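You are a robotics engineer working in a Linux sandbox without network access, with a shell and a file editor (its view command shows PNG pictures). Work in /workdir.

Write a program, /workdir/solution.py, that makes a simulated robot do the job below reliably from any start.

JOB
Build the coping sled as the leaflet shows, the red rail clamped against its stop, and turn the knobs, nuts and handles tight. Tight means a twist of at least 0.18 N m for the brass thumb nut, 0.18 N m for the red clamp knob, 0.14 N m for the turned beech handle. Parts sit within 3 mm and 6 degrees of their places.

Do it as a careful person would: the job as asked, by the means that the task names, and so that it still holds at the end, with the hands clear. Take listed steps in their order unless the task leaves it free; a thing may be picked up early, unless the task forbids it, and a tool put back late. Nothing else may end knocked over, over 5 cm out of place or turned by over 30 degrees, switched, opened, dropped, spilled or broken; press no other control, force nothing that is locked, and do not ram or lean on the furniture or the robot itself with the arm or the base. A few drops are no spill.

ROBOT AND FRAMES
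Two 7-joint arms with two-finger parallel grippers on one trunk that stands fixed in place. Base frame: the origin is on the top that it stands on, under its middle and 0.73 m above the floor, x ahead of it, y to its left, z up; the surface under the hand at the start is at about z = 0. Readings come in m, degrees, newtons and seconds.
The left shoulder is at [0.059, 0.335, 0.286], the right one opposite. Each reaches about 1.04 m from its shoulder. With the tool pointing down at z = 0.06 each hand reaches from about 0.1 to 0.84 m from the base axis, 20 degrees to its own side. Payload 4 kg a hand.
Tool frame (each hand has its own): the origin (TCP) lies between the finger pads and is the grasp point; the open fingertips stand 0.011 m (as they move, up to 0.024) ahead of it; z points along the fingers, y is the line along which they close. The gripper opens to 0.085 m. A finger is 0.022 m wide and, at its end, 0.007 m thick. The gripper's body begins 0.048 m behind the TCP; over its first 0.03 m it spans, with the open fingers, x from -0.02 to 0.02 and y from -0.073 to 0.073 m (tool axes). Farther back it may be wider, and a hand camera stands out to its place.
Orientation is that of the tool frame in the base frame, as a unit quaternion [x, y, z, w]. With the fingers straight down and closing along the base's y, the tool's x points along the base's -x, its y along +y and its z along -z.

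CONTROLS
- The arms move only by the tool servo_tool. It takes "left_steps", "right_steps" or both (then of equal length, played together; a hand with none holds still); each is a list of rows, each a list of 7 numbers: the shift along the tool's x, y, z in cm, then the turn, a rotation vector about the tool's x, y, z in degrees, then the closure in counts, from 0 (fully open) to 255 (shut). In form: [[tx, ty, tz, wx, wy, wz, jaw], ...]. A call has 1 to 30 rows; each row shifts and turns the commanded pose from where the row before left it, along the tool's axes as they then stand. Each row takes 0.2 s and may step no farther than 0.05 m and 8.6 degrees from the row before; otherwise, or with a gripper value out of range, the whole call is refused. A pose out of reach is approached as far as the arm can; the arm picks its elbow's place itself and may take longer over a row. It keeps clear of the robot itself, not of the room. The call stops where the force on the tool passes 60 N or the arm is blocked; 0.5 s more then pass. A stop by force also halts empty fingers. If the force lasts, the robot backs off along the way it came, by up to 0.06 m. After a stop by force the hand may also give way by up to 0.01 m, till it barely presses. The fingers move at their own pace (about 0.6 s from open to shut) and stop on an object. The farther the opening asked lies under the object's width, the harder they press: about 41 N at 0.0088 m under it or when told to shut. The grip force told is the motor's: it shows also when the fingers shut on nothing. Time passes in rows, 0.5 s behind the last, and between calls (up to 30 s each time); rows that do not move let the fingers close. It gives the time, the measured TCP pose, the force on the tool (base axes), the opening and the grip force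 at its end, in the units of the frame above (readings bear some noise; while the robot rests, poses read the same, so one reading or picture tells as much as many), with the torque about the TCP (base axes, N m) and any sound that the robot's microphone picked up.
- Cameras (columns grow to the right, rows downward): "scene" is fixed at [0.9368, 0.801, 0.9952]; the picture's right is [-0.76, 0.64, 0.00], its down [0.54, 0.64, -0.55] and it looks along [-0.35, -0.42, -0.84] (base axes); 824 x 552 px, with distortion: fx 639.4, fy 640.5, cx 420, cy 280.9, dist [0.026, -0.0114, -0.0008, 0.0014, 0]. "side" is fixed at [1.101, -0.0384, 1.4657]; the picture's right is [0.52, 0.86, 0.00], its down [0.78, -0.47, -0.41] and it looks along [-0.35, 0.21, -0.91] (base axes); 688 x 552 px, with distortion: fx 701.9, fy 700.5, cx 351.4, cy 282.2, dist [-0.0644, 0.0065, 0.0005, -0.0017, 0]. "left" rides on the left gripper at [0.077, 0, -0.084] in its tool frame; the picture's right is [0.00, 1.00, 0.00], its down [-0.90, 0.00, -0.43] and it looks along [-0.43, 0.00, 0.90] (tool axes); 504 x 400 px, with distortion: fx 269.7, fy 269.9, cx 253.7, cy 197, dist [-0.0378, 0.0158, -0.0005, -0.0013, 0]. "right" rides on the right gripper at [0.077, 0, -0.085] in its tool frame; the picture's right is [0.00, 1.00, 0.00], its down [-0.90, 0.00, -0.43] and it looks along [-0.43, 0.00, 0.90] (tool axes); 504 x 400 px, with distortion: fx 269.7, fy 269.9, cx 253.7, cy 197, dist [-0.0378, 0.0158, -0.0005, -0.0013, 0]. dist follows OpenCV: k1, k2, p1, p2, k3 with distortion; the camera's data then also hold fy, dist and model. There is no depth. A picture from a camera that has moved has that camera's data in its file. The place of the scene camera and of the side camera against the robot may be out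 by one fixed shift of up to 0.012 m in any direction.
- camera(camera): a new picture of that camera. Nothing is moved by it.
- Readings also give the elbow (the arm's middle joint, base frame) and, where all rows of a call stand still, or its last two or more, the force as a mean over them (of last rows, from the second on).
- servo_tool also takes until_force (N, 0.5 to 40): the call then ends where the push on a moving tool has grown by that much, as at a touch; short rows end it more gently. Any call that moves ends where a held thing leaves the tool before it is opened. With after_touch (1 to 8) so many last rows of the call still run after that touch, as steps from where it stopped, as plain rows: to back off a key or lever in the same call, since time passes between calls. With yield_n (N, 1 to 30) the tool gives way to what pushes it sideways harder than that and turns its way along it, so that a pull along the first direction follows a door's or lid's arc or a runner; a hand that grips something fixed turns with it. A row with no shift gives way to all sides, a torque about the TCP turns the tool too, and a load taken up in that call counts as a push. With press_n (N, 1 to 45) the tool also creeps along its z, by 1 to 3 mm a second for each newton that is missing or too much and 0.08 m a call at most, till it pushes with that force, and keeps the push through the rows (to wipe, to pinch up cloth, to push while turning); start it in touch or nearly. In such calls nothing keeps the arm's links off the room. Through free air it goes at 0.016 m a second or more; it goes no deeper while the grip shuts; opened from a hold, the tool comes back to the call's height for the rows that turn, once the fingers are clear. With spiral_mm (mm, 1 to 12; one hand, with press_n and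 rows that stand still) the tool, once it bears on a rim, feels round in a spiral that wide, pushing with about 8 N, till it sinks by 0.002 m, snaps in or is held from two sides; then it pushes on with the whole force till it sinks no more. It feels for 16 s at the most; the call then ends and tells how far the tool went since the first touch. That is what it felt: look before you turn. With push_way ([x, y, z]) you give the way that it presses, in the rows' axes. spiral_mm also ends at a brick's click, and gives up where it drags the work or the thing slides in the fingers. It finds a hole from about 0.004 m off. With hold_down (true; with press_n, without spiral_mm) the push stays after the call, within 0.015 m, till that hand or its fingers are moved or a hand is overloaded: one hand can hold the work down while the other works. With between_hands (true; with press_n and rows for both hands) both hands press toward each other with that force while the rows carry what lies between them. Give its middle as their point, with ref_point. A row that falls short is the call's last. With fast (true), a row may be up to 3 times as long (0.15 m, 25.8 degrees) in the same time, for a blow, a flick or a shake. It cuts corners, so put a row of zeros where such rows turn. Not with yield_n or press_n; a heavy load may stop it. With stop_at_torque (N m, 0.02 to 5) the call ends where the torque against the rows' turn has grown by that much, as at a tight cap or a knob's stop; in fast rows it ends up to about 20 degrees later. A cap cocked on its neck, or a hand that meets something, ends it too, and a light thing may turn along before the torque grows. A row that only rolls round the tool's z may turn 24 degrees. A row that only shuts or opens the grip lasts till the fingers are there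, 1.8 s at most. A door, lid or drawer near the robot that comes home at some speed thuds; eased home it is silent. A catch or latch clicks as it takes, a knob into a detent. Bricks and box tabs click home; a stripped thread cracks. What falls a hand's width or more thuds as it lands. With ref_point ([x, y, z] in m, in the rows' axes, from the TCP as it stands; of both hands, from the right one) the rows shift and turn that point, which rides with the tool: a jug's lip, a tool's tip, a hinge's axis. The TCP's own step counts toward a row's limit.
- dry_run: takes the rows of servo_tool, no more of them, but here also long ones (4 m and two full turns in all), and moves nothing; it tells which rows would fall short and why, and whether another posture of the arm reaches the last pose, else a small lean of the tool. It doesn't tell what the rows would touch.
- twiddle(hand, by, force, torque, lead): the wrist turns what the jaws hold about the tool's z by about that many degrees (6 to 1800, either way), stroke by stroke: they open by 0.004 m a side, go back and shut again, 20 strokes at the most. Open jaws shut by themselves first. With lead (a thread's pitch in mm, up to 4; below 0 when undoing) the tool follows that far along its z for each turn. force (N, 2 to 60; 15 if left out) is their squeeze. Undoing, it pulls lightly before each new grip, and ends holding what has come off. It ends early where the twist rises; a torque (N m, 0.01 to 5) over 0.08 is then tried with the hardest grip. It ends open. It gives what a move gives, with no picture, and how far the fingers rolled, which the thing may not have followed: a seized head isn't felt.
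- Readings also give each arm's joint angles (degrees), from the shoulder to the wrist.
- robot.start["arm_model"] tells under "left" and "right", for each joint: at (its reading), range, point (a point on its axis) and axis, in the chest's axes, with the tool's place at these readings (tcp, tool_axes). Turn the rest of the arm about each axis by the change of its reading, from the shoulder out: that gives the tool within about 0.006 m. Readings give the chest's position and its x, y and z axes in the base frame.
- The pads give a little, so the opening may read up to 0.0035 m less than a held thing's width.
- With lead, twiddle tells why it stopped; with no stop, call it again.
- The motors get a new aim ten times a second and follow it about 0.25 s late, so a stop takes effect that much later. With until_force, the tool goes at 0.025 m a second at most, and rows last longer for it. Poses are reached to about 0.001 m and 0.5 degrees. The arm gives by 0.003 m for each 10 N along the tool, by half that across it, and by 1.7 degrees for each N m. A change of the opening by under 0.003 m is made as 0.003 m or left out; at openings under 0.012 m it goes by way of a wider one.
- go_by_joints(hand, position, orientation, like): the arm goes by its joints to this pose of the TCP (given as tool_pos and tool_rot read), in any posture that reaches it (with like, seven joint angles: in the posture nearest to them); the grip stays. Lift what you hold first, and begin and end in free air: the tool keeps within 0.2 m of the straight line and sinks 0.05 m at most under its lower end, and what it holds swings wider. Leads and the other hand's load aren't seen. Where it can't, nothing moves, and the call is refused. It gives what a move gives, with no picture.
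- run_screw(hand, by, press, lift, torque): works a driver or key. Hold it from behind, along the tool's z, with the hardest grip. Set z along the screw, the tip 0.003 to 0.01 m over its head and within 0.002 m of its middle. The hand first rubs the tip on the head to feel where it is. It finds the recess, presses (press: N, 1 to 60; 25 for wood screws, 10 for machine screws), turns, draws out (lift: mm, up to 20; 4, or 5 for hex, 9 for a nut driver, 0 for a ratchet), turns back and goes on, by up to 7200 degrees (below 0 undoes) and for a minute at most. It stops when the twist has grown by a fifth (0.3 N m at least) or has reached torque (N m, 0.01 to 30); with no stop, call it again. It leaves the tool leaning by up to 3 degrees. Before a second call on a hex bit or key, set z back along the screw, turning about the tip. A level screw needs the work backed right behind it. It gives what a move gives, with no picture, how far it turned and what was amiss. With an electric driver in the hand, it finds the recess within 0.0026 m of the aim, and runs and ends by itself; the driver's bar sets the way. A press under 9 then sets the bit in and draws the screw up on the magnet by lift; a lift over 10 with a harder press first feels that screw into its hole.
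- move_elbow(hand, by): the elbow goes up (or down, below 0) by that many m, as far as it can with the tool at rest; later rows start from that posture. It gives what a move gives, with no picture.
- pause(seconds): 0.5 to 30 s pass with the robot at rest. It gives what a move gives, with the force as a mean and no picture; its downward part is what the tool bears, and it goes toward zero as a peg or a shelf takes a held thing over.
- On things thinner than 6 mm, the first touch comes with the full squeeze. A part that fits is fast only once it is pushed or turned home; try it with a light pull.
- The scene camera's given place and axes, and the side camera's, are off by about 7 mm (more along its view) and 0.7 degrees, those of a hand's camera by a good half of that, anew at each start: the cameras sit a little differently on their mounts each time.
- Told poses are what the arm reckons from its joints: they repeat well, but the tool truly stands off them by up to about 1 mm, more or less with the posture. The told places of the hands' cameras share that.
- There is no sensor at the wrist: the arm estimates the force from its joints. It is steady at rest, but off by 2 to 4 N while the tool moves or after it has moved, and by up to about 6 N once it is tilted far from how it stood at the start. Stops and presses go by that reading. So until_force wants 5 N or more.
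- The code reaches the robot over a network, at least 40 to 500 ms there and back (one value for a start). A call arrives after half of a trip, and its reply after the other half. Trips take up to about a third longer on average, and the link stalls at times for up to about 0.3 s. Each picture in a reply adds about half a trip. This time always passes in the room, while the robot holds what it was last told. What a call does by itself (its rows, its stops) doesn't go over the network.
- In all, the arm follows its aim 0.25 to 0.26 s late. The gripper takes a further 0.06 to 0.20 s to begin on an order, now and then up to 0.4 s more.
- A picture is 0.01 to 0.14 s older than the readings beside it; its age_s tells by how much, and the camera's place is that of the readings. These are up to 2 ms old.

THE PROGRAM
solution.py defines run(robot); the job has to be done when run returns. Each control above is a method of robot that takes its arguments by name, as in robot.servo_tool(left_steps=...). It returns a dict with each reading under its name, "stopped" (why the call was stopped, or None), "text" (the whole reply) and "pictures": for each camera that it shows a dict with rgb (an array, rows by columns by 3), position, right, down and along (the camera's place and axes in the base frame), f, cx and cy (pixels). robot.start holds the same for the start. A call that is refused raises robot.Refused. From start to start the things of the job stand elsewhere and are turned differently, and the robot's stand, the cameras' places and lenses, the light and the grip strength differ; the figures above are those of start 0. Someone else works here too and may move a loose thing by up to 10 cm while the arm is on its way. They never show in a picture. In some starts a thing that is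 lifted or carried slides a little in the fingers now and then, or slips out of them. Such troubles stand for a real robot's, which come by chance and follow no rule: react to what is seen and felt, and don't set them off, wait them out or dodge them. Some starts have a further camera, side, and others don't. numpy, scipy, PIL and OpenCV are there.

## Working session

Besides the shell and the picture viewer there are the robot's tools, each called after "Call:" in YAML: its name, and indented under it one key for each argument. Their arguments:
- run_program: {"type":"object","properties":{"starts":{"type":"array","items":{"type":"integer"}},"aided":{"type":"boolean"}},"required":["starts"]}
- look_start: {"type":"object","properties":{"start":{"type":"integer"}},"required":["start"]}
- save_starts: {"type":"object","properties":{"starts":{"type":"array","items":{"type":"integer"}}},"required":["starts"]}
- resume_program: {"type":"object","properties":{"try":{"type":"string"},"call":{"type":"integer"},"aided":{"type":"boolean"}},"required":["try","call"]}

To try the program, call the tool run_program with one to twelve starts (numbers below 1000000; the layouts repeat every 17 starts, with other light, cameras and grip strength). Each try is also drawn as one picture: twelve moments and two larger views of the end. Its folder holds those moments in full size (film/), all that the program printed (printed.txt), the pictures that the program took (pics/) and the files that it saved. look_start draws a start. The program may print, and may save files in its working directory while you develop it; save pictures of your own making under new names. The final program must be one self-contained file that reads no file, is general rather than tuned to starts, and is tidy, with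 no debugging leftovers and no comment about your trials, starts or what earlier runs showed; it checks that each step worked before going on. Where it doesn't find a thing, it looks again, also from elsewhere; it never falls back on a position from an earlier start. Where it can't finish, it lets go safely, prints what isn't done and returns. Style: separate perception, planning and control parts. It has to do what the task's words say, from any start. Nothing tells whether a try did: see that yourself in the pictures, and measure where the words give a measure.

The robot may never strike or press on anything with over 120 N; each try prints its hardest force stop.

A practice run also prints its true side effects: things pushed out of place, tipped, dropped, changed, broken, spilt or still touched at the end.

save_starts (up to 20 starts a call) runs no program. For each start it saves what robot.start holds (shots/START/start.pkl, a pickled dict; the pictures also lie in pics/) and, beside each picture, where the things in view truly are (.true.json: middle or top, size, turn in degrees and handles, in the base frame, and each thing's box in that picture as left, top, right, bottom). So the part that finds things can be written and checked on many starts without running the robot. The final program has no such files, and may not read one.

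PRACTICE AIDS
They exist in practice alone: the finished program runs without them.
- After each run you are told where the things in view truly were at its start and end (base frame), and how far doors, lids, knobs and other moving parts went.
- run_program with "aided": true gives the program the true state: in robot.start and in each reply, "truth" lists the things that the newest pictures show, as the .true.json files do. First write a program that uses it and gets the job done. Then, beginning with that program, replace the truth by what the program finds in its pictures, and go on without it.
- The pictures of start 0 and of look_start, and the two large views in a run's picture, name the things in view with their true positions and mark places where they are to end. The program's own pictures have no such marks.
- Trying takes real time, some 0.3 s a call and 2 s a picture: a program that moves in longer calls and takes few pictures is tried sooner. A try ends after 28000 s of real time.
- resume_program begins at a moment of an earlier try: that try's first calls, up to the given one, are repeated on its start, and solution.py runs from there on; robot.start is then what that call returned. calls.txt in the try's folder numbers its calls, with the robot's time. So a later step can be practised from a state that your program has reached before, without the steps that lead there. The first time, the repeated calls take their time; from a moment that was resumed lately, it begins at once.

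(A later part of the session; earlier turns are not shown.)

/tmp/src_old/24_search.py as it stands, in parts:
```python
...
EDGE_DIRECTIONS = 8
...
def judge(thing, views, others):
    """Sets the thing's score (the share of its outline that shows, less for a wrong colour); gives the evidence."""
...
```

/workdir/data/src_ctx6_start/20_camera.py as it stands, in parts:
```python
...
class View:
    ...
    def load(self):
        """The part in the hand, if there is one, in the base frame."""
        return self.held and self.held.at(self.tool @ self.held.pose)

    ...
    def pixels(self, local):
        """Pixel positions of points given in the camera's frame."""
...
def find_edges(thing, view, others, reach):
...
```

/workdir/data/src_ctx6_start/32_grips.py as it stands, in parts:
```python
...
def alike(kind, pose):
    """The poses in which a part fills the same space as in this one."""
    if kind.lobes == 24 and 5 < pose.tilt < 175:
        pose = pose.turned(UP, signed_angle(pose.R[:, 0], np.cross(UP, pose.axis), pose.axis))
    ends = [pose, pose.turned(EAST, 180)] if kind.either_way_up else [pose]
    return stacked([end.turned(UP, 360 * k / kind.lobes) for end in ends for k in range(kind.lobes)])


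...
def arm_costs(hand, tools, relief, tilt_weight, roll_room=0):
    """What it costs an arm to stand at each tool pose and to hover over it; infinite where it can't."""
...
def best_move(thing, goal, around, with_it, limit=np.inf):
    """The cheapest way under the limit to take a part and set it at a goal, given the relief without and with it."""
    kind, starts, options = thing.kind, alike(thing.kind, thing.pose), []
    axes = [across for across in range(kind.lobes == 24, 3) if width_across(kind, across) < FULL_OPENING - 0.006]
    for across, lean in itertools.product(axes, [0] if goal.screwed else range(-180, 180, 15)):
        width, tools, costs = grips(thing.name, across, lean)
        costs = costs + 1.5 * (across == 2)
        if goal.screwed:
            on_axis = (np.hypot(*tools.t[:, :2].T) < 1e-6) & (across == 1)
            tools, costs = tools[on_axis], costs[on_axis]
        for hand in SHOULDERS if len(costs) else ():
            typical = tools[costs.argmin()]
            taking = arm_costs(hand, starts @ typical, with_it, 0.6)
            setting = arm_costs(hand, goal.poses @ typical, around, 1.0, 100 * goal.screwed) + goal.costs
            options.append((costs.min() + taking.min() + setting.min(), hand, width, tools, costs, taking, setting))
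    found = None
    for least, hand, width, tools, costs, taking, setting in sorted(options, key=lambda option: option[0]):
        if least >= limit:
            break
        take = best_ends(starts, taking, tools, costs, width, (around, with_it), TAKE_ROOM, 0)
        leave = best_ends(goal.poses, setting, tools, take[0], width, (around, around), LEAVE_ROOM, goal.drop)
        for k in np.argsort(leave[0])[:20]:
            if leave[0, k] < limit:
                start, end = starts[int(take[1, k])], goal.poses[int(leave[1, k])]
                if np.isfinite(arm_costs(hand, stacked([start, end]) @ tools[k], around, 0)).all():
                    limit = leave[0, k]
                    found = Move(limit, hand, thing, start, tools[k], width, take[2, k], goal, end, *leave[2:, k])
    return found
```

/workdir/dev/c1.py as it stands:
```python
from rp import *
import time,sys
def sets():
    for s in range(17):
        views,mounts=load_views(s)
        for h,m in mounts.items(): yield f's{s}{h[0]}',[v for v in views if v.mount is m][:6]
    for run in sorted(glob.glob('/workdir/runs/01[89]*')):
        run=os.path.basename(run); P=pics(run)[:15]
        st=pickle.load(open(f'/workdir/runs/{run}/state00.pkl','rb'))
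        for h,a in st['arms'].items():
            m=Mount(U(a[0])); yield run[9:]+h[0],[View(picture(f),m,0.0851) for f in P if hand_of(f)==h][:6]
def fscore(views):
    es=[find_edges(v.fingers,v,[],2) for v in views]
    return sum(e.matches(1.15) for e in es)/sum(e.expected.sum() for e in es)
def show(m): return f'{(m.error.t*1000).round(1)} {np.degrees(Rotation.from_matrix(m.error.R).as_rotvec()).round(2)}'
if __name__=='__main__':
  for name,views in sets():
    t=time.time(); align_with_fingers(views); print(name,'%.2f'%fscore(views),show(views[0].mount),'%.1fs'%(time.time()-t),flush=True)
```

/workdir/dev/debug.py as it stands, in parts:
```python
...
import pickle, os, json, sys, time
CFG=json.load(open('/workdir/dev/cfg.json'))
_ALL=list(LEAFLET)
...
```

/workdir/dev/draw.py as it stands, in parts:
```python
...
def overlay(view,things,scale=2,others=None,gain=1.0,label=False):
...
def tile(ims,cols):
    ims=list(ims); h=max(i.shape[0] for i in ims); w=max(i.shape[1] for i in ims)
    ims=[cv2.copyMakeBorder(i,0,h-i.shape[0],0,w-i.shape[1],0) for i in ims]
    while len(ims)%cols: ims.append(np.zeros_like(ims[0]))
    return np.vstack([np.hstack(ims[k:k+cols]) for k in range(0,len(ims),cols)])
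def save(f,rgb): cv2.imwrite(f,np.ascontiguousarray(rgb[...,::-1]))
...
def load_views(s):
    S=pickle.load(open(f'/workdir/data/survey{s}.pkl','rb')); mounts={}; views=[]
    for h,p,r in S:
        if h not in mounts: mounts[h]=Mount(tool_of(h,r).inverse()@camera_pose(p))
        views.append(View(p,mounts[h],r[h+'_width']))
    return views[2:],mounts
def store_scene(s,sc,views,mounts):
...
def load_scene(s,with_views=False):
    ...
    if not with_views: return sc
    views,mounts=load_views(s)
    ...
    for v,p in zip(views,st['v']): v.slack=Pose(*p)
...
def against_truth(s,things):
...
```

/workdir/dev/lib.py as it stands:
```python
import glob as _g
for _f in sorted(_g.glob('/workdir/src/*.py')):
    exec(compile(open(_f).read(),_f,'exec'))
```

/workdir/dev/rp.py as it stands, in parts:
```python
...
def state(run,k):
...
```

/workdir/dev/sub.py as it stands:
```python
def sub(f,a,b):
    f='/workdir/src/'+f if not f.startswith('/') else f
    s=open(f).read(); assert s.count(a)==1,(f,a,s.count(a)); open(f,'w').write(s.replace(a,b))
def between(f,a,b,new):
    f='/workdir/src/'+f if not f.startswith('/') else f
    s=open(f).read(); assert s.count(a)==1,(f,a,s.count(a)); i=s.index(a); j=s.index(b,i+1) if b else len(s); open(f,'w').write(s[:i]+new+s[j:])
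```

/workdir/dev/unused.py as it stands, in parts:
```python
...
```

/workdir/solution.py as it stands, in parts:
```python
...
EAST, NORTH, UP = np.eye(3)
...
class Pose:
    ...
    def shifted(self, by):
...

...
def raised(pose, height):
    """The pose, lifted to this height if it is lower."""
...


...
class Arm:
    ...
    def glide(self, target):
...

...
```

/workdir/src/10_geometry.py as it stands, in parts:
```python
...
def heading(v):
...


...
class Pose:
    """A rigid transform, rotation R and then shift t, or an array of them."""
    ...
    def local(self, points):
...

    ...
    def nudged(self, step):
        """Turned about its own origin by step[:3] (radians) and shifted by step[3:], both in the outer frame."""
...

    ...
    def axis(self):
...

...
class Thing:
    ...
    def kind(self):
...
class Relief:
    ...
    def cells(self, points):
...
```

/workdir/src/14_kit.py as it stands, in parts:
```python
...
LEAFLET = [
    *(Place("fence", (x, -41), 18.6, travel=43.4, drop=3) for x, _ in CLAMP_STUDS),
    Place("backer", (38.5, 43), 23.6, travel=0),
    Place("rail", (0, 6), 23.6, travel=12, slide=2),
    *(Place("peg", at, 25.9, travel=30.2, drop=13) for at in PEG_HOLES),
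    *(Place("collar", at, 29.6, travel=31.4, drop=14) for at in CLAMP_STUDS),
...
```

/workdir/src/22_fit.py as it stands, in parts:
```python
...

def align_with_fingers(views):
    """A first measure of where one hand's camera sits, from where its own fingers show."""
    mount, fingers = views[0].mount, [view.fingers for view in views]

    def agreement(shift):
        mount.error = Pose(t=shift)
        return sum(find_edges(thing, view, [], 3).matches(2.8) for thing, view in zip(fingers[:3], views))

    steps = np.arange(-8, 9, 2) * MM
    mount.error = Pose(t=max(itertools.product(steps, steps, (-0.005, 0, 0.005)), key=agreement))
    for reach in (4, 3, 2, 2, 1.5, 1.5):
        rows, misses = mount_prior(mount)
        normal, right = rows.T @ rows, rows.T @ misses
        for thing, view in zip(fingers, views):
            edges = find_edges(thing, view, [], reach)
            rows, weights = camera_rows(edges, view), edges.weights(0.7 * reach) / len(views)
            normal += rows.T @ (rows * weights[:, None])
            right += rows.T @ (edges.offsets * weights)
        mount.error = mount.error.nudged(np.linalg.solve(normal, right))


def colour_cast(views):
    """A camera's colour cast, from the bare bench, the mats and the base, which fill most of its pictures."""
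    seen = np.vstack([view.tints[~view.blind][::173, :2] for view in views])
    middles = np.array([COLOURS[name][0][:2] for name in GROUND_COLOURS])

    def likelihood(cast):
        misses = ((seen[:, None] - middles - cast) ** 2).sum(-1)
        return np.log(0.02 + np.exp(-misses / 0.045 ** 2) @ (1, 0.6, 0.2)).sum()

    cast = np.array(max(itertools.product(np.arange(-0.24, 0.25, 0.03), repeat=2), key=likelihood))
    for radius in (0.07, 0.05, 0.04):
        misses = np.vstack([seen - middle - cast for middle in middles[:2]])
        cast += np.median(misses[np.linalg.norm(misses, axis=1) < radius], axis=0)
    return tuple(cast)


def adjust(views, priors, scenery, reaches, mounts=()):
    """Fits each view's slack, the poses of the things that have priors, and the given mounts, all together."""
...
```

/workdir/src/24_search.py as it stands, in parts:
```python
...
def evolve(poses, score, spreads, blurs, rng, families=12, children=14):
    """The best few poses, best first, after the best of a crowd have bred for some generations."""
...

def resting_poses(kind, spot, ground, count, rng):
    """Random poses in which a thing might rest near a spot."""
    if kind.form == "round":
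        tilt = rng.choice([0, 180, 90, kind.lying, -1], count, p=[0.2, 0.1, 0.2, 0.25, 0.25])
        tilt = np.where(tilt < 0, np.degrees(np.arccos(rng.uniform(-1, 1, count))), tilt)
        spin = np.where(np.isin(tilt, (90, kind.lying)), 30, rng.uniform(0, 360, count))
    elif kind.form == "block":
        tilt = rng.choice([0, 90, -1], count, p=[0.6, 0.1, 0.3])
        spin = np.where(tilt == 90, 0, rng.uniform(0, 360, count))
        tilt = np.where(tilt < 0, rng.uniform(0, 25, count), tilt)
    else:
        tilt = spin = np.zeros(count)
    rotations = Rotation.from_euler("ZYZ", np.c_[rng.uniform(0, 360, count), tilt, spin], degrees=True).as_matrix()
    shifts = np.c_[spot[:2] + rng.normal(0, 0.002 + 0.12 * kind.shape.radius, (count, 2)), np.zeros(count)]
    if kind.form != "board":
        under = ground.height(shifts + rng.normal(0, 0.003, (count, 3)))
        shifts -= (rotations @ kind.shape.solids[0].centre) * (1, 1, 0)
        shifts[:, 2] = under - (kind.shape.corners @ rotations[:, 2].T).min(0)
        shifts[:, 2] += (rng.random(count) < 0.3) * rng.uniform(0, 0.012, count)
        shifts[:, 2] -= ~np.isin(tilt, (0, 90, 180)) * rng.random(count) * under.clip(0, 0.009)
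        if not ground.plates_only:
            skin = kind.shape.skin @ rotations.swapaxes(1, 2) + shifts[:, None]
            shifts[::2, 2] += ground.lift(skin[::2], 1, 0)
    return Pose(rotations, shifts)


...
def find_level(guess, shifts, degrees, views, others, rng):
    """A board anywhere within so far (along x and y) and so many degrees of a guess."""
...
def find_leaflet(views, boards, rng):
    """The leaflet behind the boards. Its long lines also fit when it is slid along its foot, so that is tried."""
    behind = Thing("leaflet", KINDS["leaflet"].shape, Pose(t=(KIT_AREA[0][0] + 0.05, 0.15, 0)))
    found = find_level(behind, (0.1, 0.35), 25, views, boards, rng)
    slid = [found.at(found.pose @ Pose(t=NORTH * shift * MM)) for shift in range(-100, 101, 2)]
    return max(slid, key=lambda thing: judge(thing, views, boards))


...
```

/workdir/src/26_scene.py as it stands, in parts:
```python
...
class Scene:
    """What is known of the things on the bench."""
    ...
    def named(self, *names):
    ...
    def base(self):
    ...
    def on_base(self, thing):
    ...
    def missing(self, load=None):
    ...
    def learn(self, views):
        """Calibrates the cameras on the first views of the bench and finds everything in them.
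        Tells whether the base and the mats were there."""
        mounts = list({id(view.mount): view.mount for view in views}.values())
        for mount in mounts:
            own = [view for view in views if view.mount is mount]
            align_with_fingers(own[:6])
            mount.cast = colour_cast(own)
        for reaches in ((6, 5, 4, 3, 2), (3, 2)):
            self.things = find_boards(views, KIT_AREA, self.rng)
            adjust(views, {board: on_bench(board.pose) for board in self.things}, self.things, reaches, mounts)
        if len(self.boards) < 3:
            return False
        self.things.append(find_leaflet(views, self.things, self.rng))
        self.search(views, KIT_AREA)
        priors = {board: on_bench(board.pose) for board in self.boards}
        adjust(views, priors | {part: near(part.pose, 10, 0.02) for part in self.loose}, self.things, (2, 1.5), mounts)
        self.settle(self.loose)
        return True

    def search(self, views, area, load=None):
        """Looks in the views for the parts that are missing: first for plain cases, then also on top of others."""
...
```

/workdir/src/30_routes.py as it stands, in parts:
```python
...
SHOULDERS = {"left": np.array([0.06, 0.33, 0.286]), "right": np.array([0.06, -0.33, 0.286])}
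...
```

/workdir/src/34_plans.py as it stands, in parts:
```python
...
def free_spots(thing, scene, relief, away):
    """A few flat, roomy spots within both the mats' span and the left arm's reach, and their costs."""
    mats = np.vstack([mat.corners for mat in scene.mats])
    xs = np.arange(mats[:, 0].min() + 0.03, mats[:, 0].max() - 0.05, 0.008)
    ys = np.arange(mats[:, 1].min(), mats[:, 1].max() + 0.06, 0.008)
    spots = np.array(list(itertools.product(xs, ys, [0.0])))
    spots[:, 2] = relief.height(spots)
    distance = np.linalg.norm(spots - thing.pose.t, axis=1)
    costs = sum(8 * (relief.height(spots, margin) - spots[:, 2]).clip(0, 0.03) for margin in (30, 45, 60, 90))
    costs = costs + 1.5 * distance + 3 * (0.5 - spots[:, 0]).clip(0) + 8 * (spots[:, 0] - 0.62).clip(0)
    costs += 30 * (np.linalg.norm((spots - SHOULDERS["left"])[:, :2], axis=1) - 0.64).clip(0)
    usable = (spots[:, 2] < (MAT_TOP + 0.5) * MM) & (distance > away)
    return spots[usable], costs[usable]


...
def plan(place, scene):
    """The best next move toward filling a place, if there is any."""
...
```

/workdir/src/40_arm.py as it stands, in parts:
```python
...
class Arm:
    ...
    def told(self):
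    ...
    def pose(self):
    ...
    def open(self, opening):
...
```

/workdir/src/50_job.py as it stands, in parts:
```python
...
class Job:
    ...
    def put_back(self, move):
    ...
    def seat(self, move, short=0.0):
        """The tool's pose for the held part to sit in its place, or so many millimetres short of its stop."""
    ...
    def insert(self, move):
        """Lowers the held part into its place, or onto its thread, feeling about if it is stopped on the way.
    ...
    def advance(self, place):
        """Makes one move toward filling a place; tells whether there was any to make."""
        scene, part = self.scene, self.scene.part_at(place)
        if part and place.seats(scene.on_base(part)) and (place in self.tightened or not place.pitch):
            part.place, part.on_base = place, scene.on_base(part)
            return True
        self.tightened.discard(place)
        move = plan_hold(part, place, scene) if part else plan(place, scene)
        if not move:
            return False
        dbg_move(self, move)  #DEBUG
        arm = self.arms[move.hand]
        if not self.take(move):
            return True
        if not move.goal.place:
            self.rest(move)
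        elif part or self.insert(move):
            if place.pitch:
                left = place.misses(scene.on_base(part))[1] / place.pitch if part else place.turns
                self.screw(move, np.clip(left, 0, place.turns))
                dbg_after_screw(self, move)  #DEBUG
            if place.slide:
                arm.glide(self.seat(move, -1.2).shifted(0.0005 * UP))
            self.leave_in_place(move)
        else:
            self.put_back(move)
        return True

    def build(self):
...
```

```bash
cd /workdir; cp -r src data/src_ctx7_start; python3 - <<'E'
import sys; sys.path.insert(0,'/workdir/dev')
from sub import *
s=open('/workdir/src/22_fit.py').read()
a=s.index('def align_with_fingers'); b=s.index('def colour_cast')
open('/workdir/src/22_fit.py','w').write(s[:a]+s[b:])
sub('24_search.py','''def resting_poses(''','''def align_with_fingers(views, rng):
    """A first measure of where one hand's camera sits, from where its own fingers show in all its views."""
    first, mount = views[0], views[0].mount
    outline = find_edges(first.fingers, first, [], 2)
    points, across = first.told.local(outline.points), outline.gradients @ first.told.R
    direction = np.rint((np.arctan2(across[:, 1], across[:, 0]) / np.pi + 0.5) * EDGE_DIRECTIONS).astype(int)
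    distances = np.median([view.edge_distances for view in views], axis=0) / 4

    def agreement(errors, blur):
        rows, columns, _ = first.cells(first.pixels((points - errors.t[:, None]) @ errors.R))
        return 1 / (1 + (distances[direction % EDGE_DIRECTIONS, rows, columns] / blur) ** 2) @ outline.expected

    spreads = np.array([0.003, 0.003, 0.003, 0.004, 0.004, 0.007])
    mount.error = evolve(Pose().nudged(rng.normal(0, spreads, (20000, 6))), agreement,
                         np.diag(spreads * np.repeat([0.3, 0.05], 3)), (3, 2.5, 2, 2, 1.5, 1.5, 1, 1), rng, 80, 30)[0]
    del first.blind  # it was drawn for the camera's told place
    adjust(views, {}, [], (2, 1.5, 1.5), [mount])


def resting_poses(''')
sub('26_scene.py','align_with_fingers(own[:6])','align_with_fingers(own, self.rng)')
E
cd dev; export OMP_NUM_THREADS=1 OPENBLAS_NUM_THREADS=1; cat > c4.py <<'E'
from c1 import *
for name,views in sets():
    if int(sys.argv[1])!=(name[-1]=='l'): continue
    out=[]
    for seed in range(3):
        m=views[0].mount; m.error=Pose(); align_with_fingers(views,np.random.default_rng(seed)); out.append(m.error.t*1000)
    spread=np.ptp(out,axis=0).max()
    if name[0]!='s':
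        run=glob.glob(f'/workdir/runs/01[89]_start{name[:2]}')[0]; a=pickle.load(open(run+'/state00.pkl','rb'))['arms'][{'l':'left','r':'right'}[name[-1]]]
        print(name,'%.2f'%fscore(views),show(m),'spread %.1f'%spread,'| used - new',(a[1][1]*1000-out[0]).round(1))
    elif spread>0.3: print(name,'spread',spread)
E
python3 c4.py 0 > /tmp/a0 & python3 c4.py 1 > /tmp/a1; wait; cat /tmp/a0 /tmp/a1
```

```text
26r 0.70 [-2.4  1.2  1.6] [0.25 0.3  0.45] spread 0.0 | used - new [-0.2 -0.1 -0.2]
27r 0.73 [1.3 2.4 4.1] [-0.27  0.22  0.2 ] spread 0.0 | used - new [-0.3 -0.2  0. ]
28r 0.70 [-1.6 -3.1 -1.4] [-0.06  0.13 -0.12] spread 0.0 | used - new [-0.  -0.2  0.1]
29r 0.73 [-0.5 -2.6  5. ] [0.13 0.03 0.06] spread 0.0 | used - new [-0.3  0.2 -0.1]
30r 0.75 [ 1.  -0.3  1. ] [-0.25  0.23  0.15] spread 0.0 | used - new [-0.1 -0.5 -0. ]
31r 0.72 [-0.9  2.6  2.2] [ 0.03 -0.21 -0.01] spread 0.0 | used - new [-0.3 -0.7  1.2]
32r 0.71 [0.6 4.4 7.3] [ 0.06  0.03 -0.14] spread 0.0 | used - new [-3.1 -2.4 -1.6]
33r 0.62 [1.5 3.  1.1] [-0.03  0.02  0.03] spread 0.1 | used - new [-0.1 -0.1 -0.2]
26l 0.71 [-0.6 -4.7 -1.9] [0.27 0.22 0.04] spread 0.0 | used - new [-0.1  0.1 -0.4]
27l 0.73 [-3.5 -0.7 -4.2] [-0.05  0.14  0.06] spread 0.0 | used - new [ 0.  -0.1  0. ]
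28l 0.75 [ 0.9 -1.   0.5] [ 0.17 -0.05  0.52] spread 0.0 | used - new [ 0.2  0.3 -0.1]
29l 0.72 [-0.2 -1.5 -1.6] [0.02 0.41 0.37] spread 0.0 | used - new [-0.1  0.1 -0.1]
30l 0.75 [3.6 0.5 4.4] [ 0.02  0.1  -0.37] spread 0.0 | used - new [ 0.1 -0.1 -0.1]
31l 0.76 [ 1.4 -1.9  8.7] [ 0.08 -0.01 -0.23] spread 0.0 | used - new [ 0.6 -0.4 -0.5]
32l 0.74 [-2.2  2.6  0.6] [-0.04 -0.2   0.12] spread 0.0 | used - new [-0.1 -0.  -0. ]
33l 0.68 [-1.9 -1.  -4.2] [ 0.22  0.29 -0.02] spread 0.0 | used - new [-0.1  0.1 -0.3]
```

```bash
cd /workdir; grep -n "class Thing" -A42 src/10_geometry.py; python3 - <<'E'
import sys; sys.path.insert(0,'/workdir/dev')
from sub import *
sub('24_search.py','''        rows, columns, _ = first.cells(first.pixels((points - errors.t[:, None]) @ errors.R))
''','''        pixels = first.pixels((points - errors.t[:, None]) @ errors.R).clip(0, np.subtract(first.size[::-1], 1))
        columns, rows = np.moveaxis(np.rint(pixels).astype(int), -1, 0)
''')
sub('24_search.py','''    del first.blind  # it was drawn for the camera's told place
''','')
E
```

```text
289:class Thing:
290-    """A shape at a place in the room."""
291-    name: str
292-    shape: Shape
293-    pose: Pose
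294-    score: float = 0.0  # how well it fitted the pictures
295-    on_base: Pose = None  # its pose in the frame of the sled's base, while it moves along with that
296-    place: "Place" = None  # once it is built in
297-    rests: int = 0  # how often it has been set down to be taken anew
298-    exposed: float = 0.0  # how many points of its outline its score rests on
299-
300-    def at(self, pose):
301-        return replace(self, pose=pose)
302-
303-    @property
304-    def kind(self):
305-        return KINDS[self.name]
306-
307-    @property
308-    def margin(self):
309-        """By how much its score passes the least that shows it to be there."""
310-        return self.score - self.kind.least_score
311-
312-    def distance(self, points):
313-        return self.shape.distance(self.pose.local(points))
314-
315-    @property
316-    def corners(self):
317-        return self.pose(self.shape.corners)
318-
319-
320-class Relief:
321-    """The height of the highest thing over each square millimetre of the bench."""
322-    CORNER, CELLS = np.array([0.1, -0.6]), np.array([750, 1500])
323-
324-    def __init__(self, things, plates_only=False):
325-        self.plates_only = plates_only  # of each thing only its first solid
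326-        self.maps = {0: np.zeros(self.CELLS, np.float32)}
327-        for thing in things:
328-            for solid in thing.shape.solids[:1 if plates_only else None]:
329-                self.paint(solid, thing.pose)
330-
331-    def cells(self, points):
```

```bash
cd /workdir; python3 - <<'E'
import sys; sys.path.insert(0,'/workdir/dev')
from sub import *
sub('10_geometry.py','''    exposed: float = 0.0  # how many points of its outline its score rests on
''','''    exposed: float = 0.0  # how many points of its outline its score rests on
    failed_by: tuple = ()  # the hand, for each time that one couldn't get it into its place
''')
sub('32_grips.py','''            setting = arm_costs(hand, goal.poses @ typical, around, 1.0, 100 * goal.screwed) + goal.costs
''','''            setting = arm_costs(hand, goal.poses @ typical, around, 1.0, 100 * goal.screwed) + goal.costs
            setting += thing.failed_by.count(hand) * bool(goal.place)
''')
sub('50_job.py','''        else:
            self.put_back(move)
''','''        else:
            arm.load.failed_by += (arm.hand,)
            self.put_back(move)
''')
sub('34_plans.py','''    """A few flat, roomy spots within both the mats' span and the left arm's reach, and their costs."""
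''','''    """Flat spots within the mats' span and their costs. The best are roomy, within the left arm's reach and on the
    way to the sled, which also keeps a part that may roll away from the bench's edges."""
''')
sub('34_plans.py','''    costs += 30 * (np.linalg.norm((spots - SHOULDERS["left"])[:, :2], axis=1) - 0.64).clip(0)
''','''    costs += 30 * (np.linalg.norm((spots - SHOULDERS["left"])[:, :2], axis=1) - 0.64).clip(0)
    costs += 4 * (np.linalg.norm(spots - scene.base.pose.t, axis=1) - 0.28).clip(0)
''')
E
cd dev; export OMP_NUM_THREADS=1 OPENBLAS_NUM_THREADS=1; cat > t4.py <<'E'
from rp import *
import sys,time
runs=sorted(os.path.basename(r) for r in glob.glob('/workdir/runs/01[6-9]*'))[int(sys.argv[1])::2]
for run in runs:
    T=open(f'/workdir/runs/{run}/log.txt').read()
    for part in T.split('STEP ')[1:]:
        k=int(part.split()[0]); m=re.search(r'  t=\d+ move (.*)',part)
        if not m or '-> rest' not in m[1]: continue
        sc,_,_=state(run,k); t=time.time(); mv=plan(LEAFLET[k],sc)
        old=re.search(r'(left|right) (c\S+).*rest (\d+) (\[.*\])',m[1])
        print(run[4:],k,LEAFLET[k].name,'old',old[1],old[2],old[3],old[4],'| new',mv and (mv.hand,round(float(mv.cost),1),round(float(mv.end.tilt)),mv.end.t.round(3).tolist(),'place' if mv.goal.place else ''),'%.1fs'%(time.time()-t),flush=True)
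E
python3 t4.py 0 > /tmp/a0 2>&1 & python3 t4.py 1 > /tmp/a1 2>&1; wait; cat /tmp/a0 /tmp/a1
```

```text
start1 17 nut old left c2.6 0 [0.56  0.395 0.017] | new ('left', 2.6, 0, [0.56, 0.395, 0.017], '') 0.7s
start1 18 handle old left c4.1 0 [0.56  0.395 0.046] | new ('left', 4.1, 0, [0.56, 0.395, 0.046], '') 1.0s
start1 19 handle old left c4.7 0 [0.528 0.659 0.038] | new ('left', 5.1, 0, [0.52, 0.515, 0.046], '') 0.3s
start7 9 knob old left c2.8 0 [0.528 0.663 0.013] | new ('left', 3.0, 0, [0.552, 0.399, 0.022], '') 1.1s
start7 10 knob old left c3.6 0 [0.6   0.662 0.013] | new ('left', 4.1, 0, [0.544, 0.39, 0.022], '') 0.4s
start7 18 handle old left c4.3 0 [0.536 0.663 0.038] | new ('left', 4.9, 0, [0.6, 0.399, 0.046], '') 0.7s
start7 19 handle old left c4.5 0 [0.504 0.583 0.046] | new ('left', 4.7, 0, [0.544, 0.415, 0.046], '') 0.4s
start26 10 knob old left c7.1 90 [0.598 0.667 0.019] | new ('left', 8.2, 90, [0.574, 0.395, 0.027], '') 0.8s
start26 17 nut old left c7.1 90 [0.597 0.666 0.013] | new ('left', 7.8, 90, [0.605, 0.394, 0.022], '') 0.6s
start26 18 handle old left c3.5 0 [0.581 0.666 0.038] | new ('left', 4.1, 0, [0.541, 0.394, 0.046], '') 0.8s
start26 19 handle old left c3.7 0 [0.541 0.522 0.046] | new ('left', 4.0, 0, [0.541, 0.522, 0.046], '') 0.4s
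start28 19 handle old left c3.8 0 [0.531 0.612 0.046] | new ('left', 4.1, 0, [0.555, 0.42, 0.046], '') 0.4s
start30 10 knob old left c7.0 90 [0.61  0.657 0.019] | new ('left', 7.9, 90, [0.618, 0.393, 0.027], '') 0.9s
start30 17 nut old left c2.5 0 [0.545 0.385 0.016] | new ('left', 2.5, 0, [0.545, 0.385, 0.016], '') 0.3s
start30 18 handle old left c3.9 0 [0.545 0.513 0.046] | new ('left', 4.0, 0, [0.545, 0.385, 0.046], '') 0.6s
start30 19 handle old left c4.1 0 [0.505 0.585 0.046] | new ('left', 4.5, 0, [0.521, 0.513, 0.046], '') 0.4s
start32 12 pillar old left c7.3 90 [0.54  0.684 0.009] | new ('left', 8.2, 90, [0.54, 0.404, 0.017], '') 1.5s
start32 19 handle old left c4.2 0 [0.531 0.676 0.038] | new ('left', 4.6, 0, [0.499, 0.524, 0.046], '') 0.4s
start2 10 knob old left c9.1 90 [0.54  0.675 0.019] | new ('left', 10.6, 90, [0.596, 0.323, 0.019], '') 2.0s
start4 18 handle old left c3.5 0 [0.556 0.714 0.038] | new ('left', 4.0, 0, [0.492, 0.426, 0.046], '') 1.1s
start4 19 handle old left c4.0 0 [0.516 0.554 0.046] | new ('left', 4.2, 0, [0.492, 0.426, 0.046], '') 0.4s
start6 5 peg old right c7.1 90 [ 0.549 -0.063  0.016] | new ('right', 7.1, 90, [0.589, -0.023, 0.016], '') 1.9s
start6 10 knob old left c6.7 90 [0.605 0.657 0.019] | new ('left', 7.3, 90, [0.621, 0.553, 0.027], '') 0.7s
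start6 17 nut old left c6.9 0 [0.559 0.556 0.017] | new ('left', 6.9, 0, [0.575, 0.42, 0.017], '') 1.1s
start8 17 nut old left c2.4 0 [0.626 0.547 0.017] | new ('left', 2.4, 0, [0.546, 0.387, 0.017], '') 0.3s
start8 18 handle old left c3.9 0 [0.578 0.515 0.046] | new ('left', 4.1, 0, [0.538, 0.387, 0.046], '') 0.6s
start8 19 handle old left c3.9 0 [0.538 0.58  0.046] | new ('left', 4.1, 0, [0.538, 0.396, 0.046], '') 0.3s
start27 5 peg old right c9.1 82 [ 0.551 -0.085  0.015] | new ('right', 9.1, 82, [0.551, -0.085, 0.015], '') 4.0s
start27 10 knob old left c4.4 0 [0.567 0.666 0.013] | new ('left', 5.1, 0, [0.615, 0.41, 0.022], '') 0.6s
start27 19 handle old left c4.2 0 [0.503 0.675 0.038] | new ('left', 4.6, 0, [0.583, 0.403, 0.046], '') 0.3s
start29 10 knob old left c9.0 90 [0.577 0.656 0.019] | new ('left', 11.0, 90, [0.617, 0.392, 0.027], '') 1.3s
start29 18 handle old left c3.7 0 [0.553 0.52  0.046] | new ('left', 3.9, 0, [0.545, 0.384, 0.046], '') 0.8s
start29 19 handle old left c4.4 0 [0.505 0.584 0.046] | new ('left', 4.7, 0, [0.505, 0.384, 0.046], '') 0.3s
start31 5 peg old right c9.5 90 [ 0.543 -0.074  0.016] | new ('right', 9.5, 90, [0.543, -0.074, 0.016], '') 2.6s
start31 18 handle old left c4.5 0 [0.543 0.382 0.046] | new ('left', 4.5, 0, [0.543, 0.382, 0.046], '') 0.9s
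start31 19 handle old left c4.2 0 [0.503 0.566 0.046] | new ('left', 4.5, 0, [0.511, 0.502, 0.046], '') 0.4s
start33 10 knob old left c4.9 0 [0.572 0.712 0.013] | new ('left', 5.2, 0, [0.556, 0.448, 0.022], '') 0.4s
start33 18 handle old left c3.2 0 [0.501 0.712 0.038] | new ('left', 3.5, 0, [0.549, 0.448, 0.046], '') 0.8s
start33 19 handle old left c3.7 0 [0.508 0.608 0.046] | new ('left', 4.0, 0, [0.54, 0.448, 0.046], '') 0.4s
```

```bash
cd /workdir/dev; ls; grep -l "load_scene" *.py; cat u4.py
```

```text
__pycache__
add.py
basic.py
c1.py
c2.py
c3.py
c4.py
cfg.json
debug.py
dims.json
dims.py
draw.py
e1.py
exp.py
lg.sh
lib.py
mont.py
o.png
ortho.py
p1.py
p2.py
p3.py
p4.py
p5.py
p6.py
p7.py
p8.py
p9.py
pshapes.py
rp.py
st1.py
st2.py
st3.py
sub.py
t1.py
t10.py
t2.py
t3.py
t4.py
t5.py
t6.py
t7.py
t8.py
t9.py
u1.py
u2.py
u3.py
u4.out
u4.py
u5.py
unused.py
viz.py
draw.py
t9.py
u5.py
from draw import *
import sys,time
def one(s):
    views,mounts=load_views(s); sc=Scene(); t=time.time(); ok=sc.learn(views)
    low=min(sc.loose,key=lambda t:t.score)
    return f'{s} {ok} {time.time()-t:.0f}s missing {sc.missing()} {against_truth(s,sc.things)} boards {[round(float(b.score),2) for b in sc.named("base","pin mat","block mat","leaflet")]} lowest {low.name} {low.score:.2f}'
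if __name__=='__main__':
  from multiprocessing import Pool
  with Pool(2) as P:
    for r in P.imap(one,eval(sys.argv[1])): print(r,flush=True)
```

```bash
cd /workdir/dev; export OMP_NUM_THREADS=1 OPENBLAS_NUM_THREADS=1; cat > u6.py <<'E'
# survey regression + whole job in plan only
from draw import *
import sys,time
def one(s):
    views,mounts=load_views(s); sc=Scene(); t=time.time(); ok=sc.learn(views); store_scene(s,sc,views,mounts)
    low=min(sc.loose,key=lambda t:t.score)
    out=f'{s} {ok} {time.time()-t:.0f}s missing {sc.missing()} {against_truth(s,sc.things)} boards {[round(float(b.score),2) for b in sc.named("base","pin mat","block mat","leaflet")]} lowest {low.name} {low.score:.2f} |'
    return out+plan_only(sc)
def plan_only(sc):
    out=''
    for place in LEAFLET:
        steps=[]
        for _ in range(7):
            mv=plan(place,sc)
            if not mv: steps.append('NONE'); break
            mv.part.pose=mv.end
            if mv.goal.place:
                mv.part.place,mv.part.on_base=place,sc.on_base(mv.part); steps.append(f'{mv.cost:.1f}'); break
            mv.part.rests+=1; steps.append(f'{mv.part.name[0] if mv.part.name!=place.name else ""}r{mv.end.tilt:.0f}')
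        if len(steps)>1 or steps[0]=='NONE': out+=f' {place.name}:'+','.join(steps)
    return out
if __name__=='__main__':
  from multiprocessing import Pool
  with Pool(2) as P:
    for r in P.imap(one,eval(sys.argv[1])): print(r,flush=True)
E
timeout 570 python3 u6.py "range(17)"
```

```text
0 True 44s missing {}  boards [0.69, 0.59, 0.67, 0.66] lowest pillar 0.45 | handle:r0,0.1 handle:r0,0.1
1 True 29s missing {}  boards [0.75, 0.53, 0.69, 0.61] lowest peg 0.60 | nut:r0,0.1 handle:r0,0.1 handle:r0,0.1
2 True 27s missing {}  boards [0.74, 0.51, 0.64, 0.65] lowest pillar 0.67 | knob:r90,r90,r0,0.1 handle:r0,0.1 handle:r0,0.1
3 True 26s missing {}  boards [0.74, 0.55, 0.69, 0.61] lowest pillar 0.65 | handle:r0,0.1 handle:r0,0.1
4 True 25s missing {}  boards [0.73, 0.49, 0.67, 0.64] lowest pillar 0.59 | handle:r0,0.1 handle:r0,0.1
5 True 25s missing {}  boards [0.7, 0.48, 0.59, 0.61] lowest peg 0.61 | knob:r0,0.1 handle:r0,0.1
6 True 35s missing {}  boards [0.73, 0.55, 0.62, 0.37] lowest pillar 0.51 | peg:r90,3.1 knob:r90,r0,0.1 nut:r0,0.1 handle:r0,0.1 handle:r0,0.1
7 True 34s missing {}  boards [0.69, 0.53, 0.7, 0.63] lowest pillar 0.54 | knob:r0,0.1 knob:r0,0.1 handle:r0,0.1 handle:r0,0.1
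8 True 28s missing {}  boards [0.71, 0.51, 0.72, 0.63] lowest pillar 0.60 | nut:r0,0.1 handle:r0,0.1 handle:r0,0.1
9 True 40s missing {}  boards [0.65, 0.53, 0.64, 0.6] lowest nut 0.53 | knob:r90,r0,0.1 nut:r90,r0,0.1 handle:r0,0.1 handle:r0,0.1
10 True 37s missing {}  boards [0.7, 0.53, 0.63, 0.57] lowest peg 0.49 | peg:r90,4.1 knob:r0,0.1 handle:r0,0.1
11 True 26s missing {}  boards [0.7, 0.51, 0.73, 0.65] lowest pillar 0.63 | handle:r0,0.1
12 True 36s missing {}  boards [0.71, 0.51, 0.7, 0.62] lowest pillar 0.55 | knob:r90,r0,0.1 handle:r0,0.1 handle:r0,0.1
13 True 35s missing {}  boards [0.69, 0.57, 0.69, 0.61] lowest pillar 0.56 | knob:r90,r0,0.1 nut:r0,0.1 handle:r0,0.1 handle:r0,0.1
14 True 20s missing {}  boards [0.72, 0.52, 0.67, 0.67] lowest peg 0.60 | peg:r90,3.1 handle:r0,0.1 handle:r0,0.1
15 True 26s missing {}  boards [0.72, 0.53, 0.74, 0.65] lowest pillar 0.49 | pillar:r90,2.5 handle:r0,0.1
16 True 27s missing {}  boards [0.72, 0.51, 0.66, 0.61] lowest pillar 0.44 | knob:r0,0.1 handle:r0,0.1 handle:r0,0.1
```

```bash
cd /workdir/dev; export OMP_NUM_THREADS=1 OPENBLAS_NUM_THREADS=1; cat u4.out | sed -n 5,8p; cat > t5.py <<'E'
from rp import *
sc,views,m=load_scene(6,True); L=sc.named('leaflet')[0]; print(L.pose.t.round(3),heading(L.pose.R[:,0]),L.score)
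s2,_,_=state('017_start6',0); L2=s2.named('leaflet')[0]; print(L2.pose.t.round(3),heading(L2.pose.R[:,0]),L2.score)
vs=sorted(views,key=lambda v:-len(find_edges(L,v,[],2).points))[:4]
save('/tmp/m.png',tile([overlay(v,[L],1) for v in vs],4))
sc=load_scene(2)
for place in LEAFLET[:11]:
    for _ in range(5):
        mv=plan(place,sc)
        if place.name=='knob': print(mv.part.pose.t.round(3),round(mv.part.pose.tilt),mv.hand,round(mv.cost,1),'->',mv.end.t.round(3),round(mv.end.tilt),'axis',mv.end.axis.round(2),'tilts',round(180-(mv.start@mv.grip).tilt),round(180-(mv.end@mv.grip).tilt))
        mv.part.pose=mv.end
        if mv.goal.place: mv.part.place,mv.part.on_base=place,sc.on_base(mv.part); break
        mv.part.rests+=1
E
python3 t5.py; grep 'move knob' ../runs/016_start2/log.txt
```

```text
4 True 25s missing {}  boards [0.73, 0.49, 0.66, 0.64] lowest pillar 0.59
5 True 25s missing {}  boards [0.7, 0.48, 0.58, 0.61] lowest peg 0.61
6 True 34s missing {}  boards [0.73, 0.55, 0.51, 0.63] lowest pillar 0.51
7 True 32s missing {}  boards [0.69, 0.53, 0.7, 0.6] lowest pillar 0.54
[ 0.359  0.161 -0.   ] -2.3636589913315924 0.3713606249800267
[0.358 0.162 0.   ] 0.652716537705124 0.6266833624152548
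[0.63  0.578 0.022] 0 left 0.1 -> [0.587 0.185 0.06 ] 0 axis [ 0. -0.  1.] tilts 0 0
[0.501 0.657 0.013] 180 left 10.6 -> [0.596 0.323 0.019] 90 axis [-0. -1.  0.] tilts 45 45
[0.596 0.323 0.019] 90 left 8.3 -> [0.636 0.315 0.019] 90 axis [-0. -1.  0.] tilts 0 0
[0.636 0.315 0.019] 90 right 4.5 -> [ 0.572 -0.053  0.022] 0 axis [0. 0. 1.] tilts 45 45
[ 0.572 -0.053  0.022] 0 left 0.1 -> [0.511 0.195 0.06 ] 0 axis [ 0. -0.  1.] tilts 0 0
  t=380 move knob [0.63  0.578 0.022] tilt 0 sc 0.72 left c0.1 tilts 0/0 w37 gaps 8/4 drop 0 -> place
  t=510 move knob [0.501 0.657 0.013] tilt 180 sc 0.72 left c9.1 tilts 45/45 w42 gaps 8/4 drop 0 -> rest 90 [0.54  0.675 0.019]
  t=567 move knob [0.54  0.674 0.019] tilt 90 sc 0.62 left c3.6 tilts 45/45 w42 gaps 8/4 drop 0 -> rest 0 [0.58  0.675 0.013]
  t=602 move knob [0.578 0.675 0.013] tilt 0 sc 0.59 left c0.1 tilts 0/0 w37 gaps 8/4 drop 0 -> place
```

View /tmp/m.png

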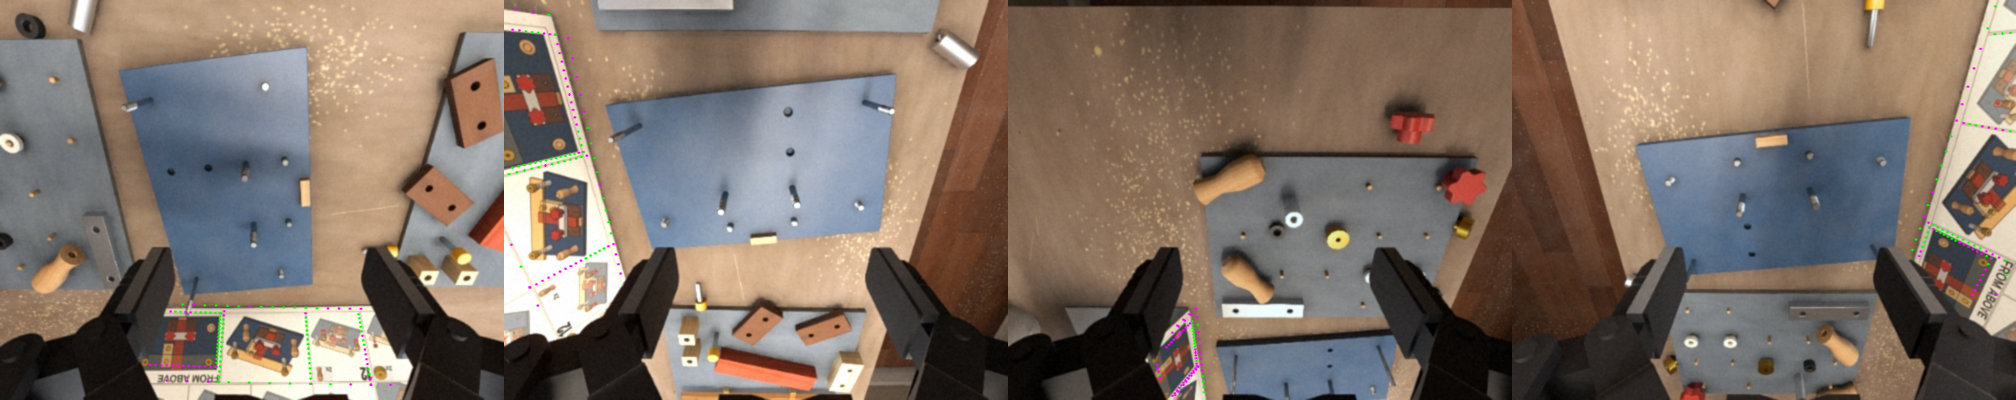

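```bash
cd /workdir; grep -n "lobes == 24" src/*.py; python3 - <<'E'
import sys; sys.path.insert(0,'/workdir/dev')
from sub import *
sub('24_search.py','''    return max(slid, key=lambda thing: judge(thing, views, boards))
''','''    best = max(slid, key=lambda thing: judge(thing, views, boards))
    return find_level(best, (0.015, 0.015), 5, views, boards, rng)
''')
sub('14_kit.py','''    @property
    def height(self):
''','''    @property
    def rolls(self):
        return self.lobes == 24

    @property
    def height(self):
''')
sub('32_grips.py','if kind.lobes == 24 and 5 <','if kind.rolls and 5 <')
sub('32_grips.py','range(kind.lobes == 24, 3)','range(kind.rolls, 3)')
sub('34_plans.py','''    """Flat spots within the mats' span and their costs. The best are roomy, within the left arm's reach and on the
    way to the sled, which also keeps a part that may roll away from the bench's edges."""
''','''    """Flat spots within the mats' span and their costs. The best are roomy, within the left arm's reach and, for a
    part that may roll, well in from the bench's ends."""
''')
sub('34_plans.py','costs += 4 * (np.linalg.norm(spots - scene.base','costs += 4 * thing.kind.rolls * (np.linalg.norm(spots - scene.base')
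E
cd dev; export OMP_NUM_THREADS=1 OPENBLAS_NUM_THREADS=1; timeout 570 python3 u6.py "[2,6,9,10,13,15]"
```

```text
src/32_grips.py:41:    if kind.lobes == 24 and 5 < pose.tilt < 175:
src/32_grips.py:124:    axes = [across for across in range(kind.lobes == 24, 3) if width_across(kind, across) < FULL_OPENING - 0.006]
2 True 22s missing {}  boards [0.74, 0.51, 0.64, 0.65] lowest pillar 0.67 | knob:r90,r0,0.1 handle:r0,0.1 handle:r0,0.1
6 True 28s missing {}  boards [0.73, 0.55, 0.62, 0.63] lowest pillar 0.51 | peg:r90,3.1 knob:r90,r0,0.1 nut:r0,0.1 handle:r0,0.1 handle:r0,0.1
9 True 35s missing {}  boards [0.65, 0.53, 0.64, 0.6] lowest nut 0.53 | knob:r90,r0,0.1 nut:r90,r0,0.1 handle:r0,0.1 handle:r0,0.1
10 True 33s missing {}  boards [0.7, 0.53, 0.63, 0.58] lowest peg 0.43 | peg:r90,4.1 knob:r0,0.1 handle:r0,0.1
13 True 30s missing {}  boards [0.69, 0.57, 0.69, 0.6] lowest pillar 0.56 | knob:r90,r0,0.1 nut:r0,0.1 handle:r0,0.1 handle:r0,0.1
15 True 28s missing {}  boards [0.72, 0.53, 0.74, 0.65] lowest pillar 0.50 | pillar:r90,2.5 handle:r0,0.1
```

```bash
cd /workdir; for r in runs/01[6-9]*; do echo "$r $(grep 'left rail' $r/log.txt | cut -c4-80 | tr '\n' '|') $(grep 'final rail' $r/log.txt | cut -c9-90)"; done; ls runs/019_start32 | grep -v '^v\|^snap\|^state'; grep -B12 'left rail' runs/019_start32/log.txt | cut -c1-180
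```

```text
runs/016_start1 left rail seen True 0.82 caught False misses [0.4 0.4 0.4]|  rail kept [0.4 0.4 0.4] seen None
runs/016_start2 left rail seen True 0.84 caught False misses [0.2 0.1 0. ]|  rail kept [0.2 0.1 0. ] seen (np.float64(0.56), array([2.3, 1.7, 1.5]))
runs/016_start3 left rail seen True 0.84 caught False misses [0.7 0.4 0.4]|  rail kept [0.7 0.4 0.4] seen (np.float64(0.53), array([0.7, 0.5, 2.3]))
runs/016_start4 left rail seen True 0.83 caught False misses [0.7 0.  0.4]|  rail kept [0.7 0.  0.4] seen None
runs/017_start5 left rail seen True 0.84 caught False misses [0.8 0.5 0.1]|  rail kept [0.8 0.5 0.1] seen (np.float64(0.67), array([0.5, 0.9, 0.3]))
runs/017_start6 left rail seen True 0.84 caught False misses [1.1 0.2 0.6]|  rail kept [1.1 0.2 0.6] seen (np.float64(0.74), array([1.6, 1. , 1. ]))
runs/017_start7 left rail seen True 0.78 caught False misses [0.4 0.6 0.2]|  rail kept [0.4 0.6 0.2] seen None
runs/017_start8 left rail seen True 0.81 caught False misses [0.4 0.2 0.1]|  rail kept [0.4 0.2 0.1] seen None
runs/018_start26 left rail seen True 0.84 caught False misses [0.8 0.  0.3]|  rail kept [0.8 0.  0.3] seen (np.float64(0.85), array([0.8, 0.2, 0.3]))
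runs/018_start27 left rail seen True 0.78 caught False misses [0.5 0.6 0.3]|  rail kept [0.5 0.6 0.3] seen (np.float64(0.84), array([0.6, 0.1, 0.4]))
runs/018_start28 left rail seen True 0.81 caught False misses [0.3 0.2 0.1]|  rail kept [0.3 0.2 0.1] seen None
runs/018_start29 left rail seen True 0.79 caught False misses [0.5 0.5 0.2]|  rail kept [0.5 0.5 0.2] seen (np.float64(0.74), array([0.5, 1.1, 0.9]))
runs/019_start30 left rail seen True 0.84 caught False misses [0.4 0.7 0.1]|  rail kept [0.4 0.7 0.1] seen (np.float64(0.8), array([1.5, 0.3, 0.3]))
runs/019_start31 left rail seen True 0.85 caught False misses [0.7 0.3 0.4]|  rail kept [0.7 0.3 0.4] seen (np.float64(0.77), array([0.3, 0.2, 0.3]))
runs/019_start32 left rail seen True 0.84 caught False misses [1.3 0.1 0.3]|  rail kept [1.3 0.1 0.3] seen (np.float64(0.75), array([1.3, 0.1, 0.4]))
runs/019_start33 left rail seen True 0.78 caught False misses [0.3 0.5 0.2]|  rail kept [0.3 0.5 0.2] seen None
calls.txt
film
film.png
log.txt
pics
printed.txt
solution.py
   fly right rows 16 z 0.240 miss 3.1 0.2 j [90. -7. 67.  7.]
   fly left rows 20 z 0.242 miss 1.8 0.2 j [ 32.  14.  83. -54.]
   w015 base 0.00/0 [ 0.  0. -0.] [-0. -0. -0.] slack [1.  1.  0.2] | rail 0.79 [-0.5  0.8 -0. ] [-0.  -0.2 -0.1]
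   gripped w 36.0/36.1 F 29.6 off [ 0.2 -0.1 -0.4]
   fly left rows 11 z 0.132 miss 1.9 0.5 j [ 85.  -0.  56. -85.]
   w016 base 0.67/176 [ 0.5 -2.1  0. ] [0.  0.  0.1] slack [0.5 0.3 0.2] | held 0.71 [-0.2 -0.1 -0.1] [-0.1 -0.3  0.2]
   w017 base 0.66/146 [-0.4  0.  -0. ] [-0. -0. -0.] slack [-0.1  0.2  0.1] | held 0.72 [ 0.  -0.1  0.1] [-0.   0.1  0.1]
   aim miss [0.23 0.29] [ 0.03 -0.04 -0.3 ]
   >> stopped in row 6 (left hand): the force on the tool changed by as much as was asked; the commanded pose now lies on the row's line, as far along as the tool got
   in: above 1.3 (depth -1.0 travel 12) side [-0.2  0.1] F [0.5 0.8 5.4]
   fly left rows 2 z 0.114 miss 1.2 0.1 j [ 86.  -1.  54. -85.]
   w018 base 0.63/156 [0.2 0.  0. ] [ 0.  -0.   0.1] slack [ 0.1  0.3 -0.1] | rail 0.84 [ 0.1  0.  -1.2] [0.2 0.1 0.1]
   left rail seen True 0.84 caught False misses [1.3 0.1 0.3]
```

```bash
cd /workdir/dev; export OMP_NUM_THREADS=1 OPENBLAS_NUM_THREADS=1; cat > t6.py <<'E'
from rp import *
for run in sorted(os.path.basename(r) for r in glob.glob('/workdir/runs/01[6-9]*')):
    sc,_,_=state(run,4); r=sc.named('rail')[0]
    T=open(f'/workdir/runs/{run}/log.txt').read(); part=T.split('STEP 3')[1].split('STEP 4')[0]
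    print(run,(r.on_base.t*1000).round(1),re.findall(r'move rail.*(left|right)',part)[-1],re.findall(r'in: (.*)',part)[-1])
E
python3 t6.py
```

```text
016_start1 [-0.4  5.9 24. ] left above 0.6 (depth -1.0 travel 12) side [0.2 0.4] F [ 1.5 -1.3  2.6]
016_start2 [ 0.2  6.  23.7] left above -0.2 (depth -1.0 travel 12) side [ 0.3 -0.4] F [ 1.7 -0.3 -0.3]
016_start3 [ 0.6  6.4 24. ] left above 0.7 (depth -1.0 travel 12) side [ 0.2 -0.2] F [-3.1 -0.7  3.7]
016_start4 [ 0.7  6.1 23.6] left above 0.3 (depth -1.0 travel 12) side [ 0.2 -0.2] F [2.1 0.4 0.7]
017_start5 [ 0.4  5.3 24.1] left above 0.3 (depth -1.0 travel 12) side [ 0.4 -0.8] F [2.4 1.  0.6]
017_start6 [ 0.4  7.  23.8] left above 1.4 (depth -1.0 travel 12) side [ 0.4 -0.2] F [ 0.4 -0.5  2.6]
017_start7 [ 0.   5.6 24.2] left above -0.4 (depth -1.0 travel 12) side [ 0.2 -0.1] F [-0.1  0.7  1.2]
017_start8 [-0.3  5.7 23.8] right above -0.4 (depth -1.0 travel 12) side [-0.1  0.9] F [-1.8  0.4  1.6]
018_start26 [-0.7  6.4 23.6] left above 0.1 (depth -1.0 travel 12) side [-0.8 -0.7] F [-1.2 -0.2  0.4]
018_start27 [-0.5  5.8 24.2] left above 0.2 (depth -1.0 travel 12) side [ 0.1 -0. ] F [0.1 0.  1.1]
018_start28 [ 0.3  5.9 23.8] left above -0.5 (depth -1.0 travel 12) side [-0.4 -0.3] F [0.4 0.9 2.9]
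018_start29 [ 0.5  5.8 24.1] left above -0.3 (depth -1.0 travel 12) side [-0.3 -0.5] F [-2.3  0.4  1.3]
019_start30 [ 0.   5.6 24.3] left above 0.1 (depth -1.0 travel 12) side [0.1 0. ] F [0.  0.6 1.6]
019_start31 [ 0.5  6.4 23.9] left above 0.5 (depth -1.0 travel 12) side [ 0.1 -0.9] F [2.  0.  4.3]
019_start32 [-1.2  6.7 23.7] left above 1.3 (depth -1.0 travel 12) side [-0.2  0.1] F [0.5 0.8 5.4]
019_start33 [ 0.1  5.7 24.1] left above -0.1 (depth -1.0 travel 12) side [ 0.4 -0. ] F [-1.  -0.8 -1. ]
```

```bash
cd /workdir; python3 - <<'E'
import sys; sys.path.insert(0,'/workdir/dev')
from sub import *
sub('50_job.py','arm.glide(self.seat(move, -1.2).shifted(0.0005 * UP))','arm.glide(raised(self.seat(move, -1.6), arm.pose.t[2]).shifted(0.0005 * UP))')
E
python3 build.py; awk 'length>120' solution.py | head; python3 dev/unused.py; wc -l solution.py; echo '{"print":0,"stop":99,"limit":3000}' > dev/cfg.json; python3 build.py dev
```

```text
2264 lines
2264 solution.py
2451 lines
```

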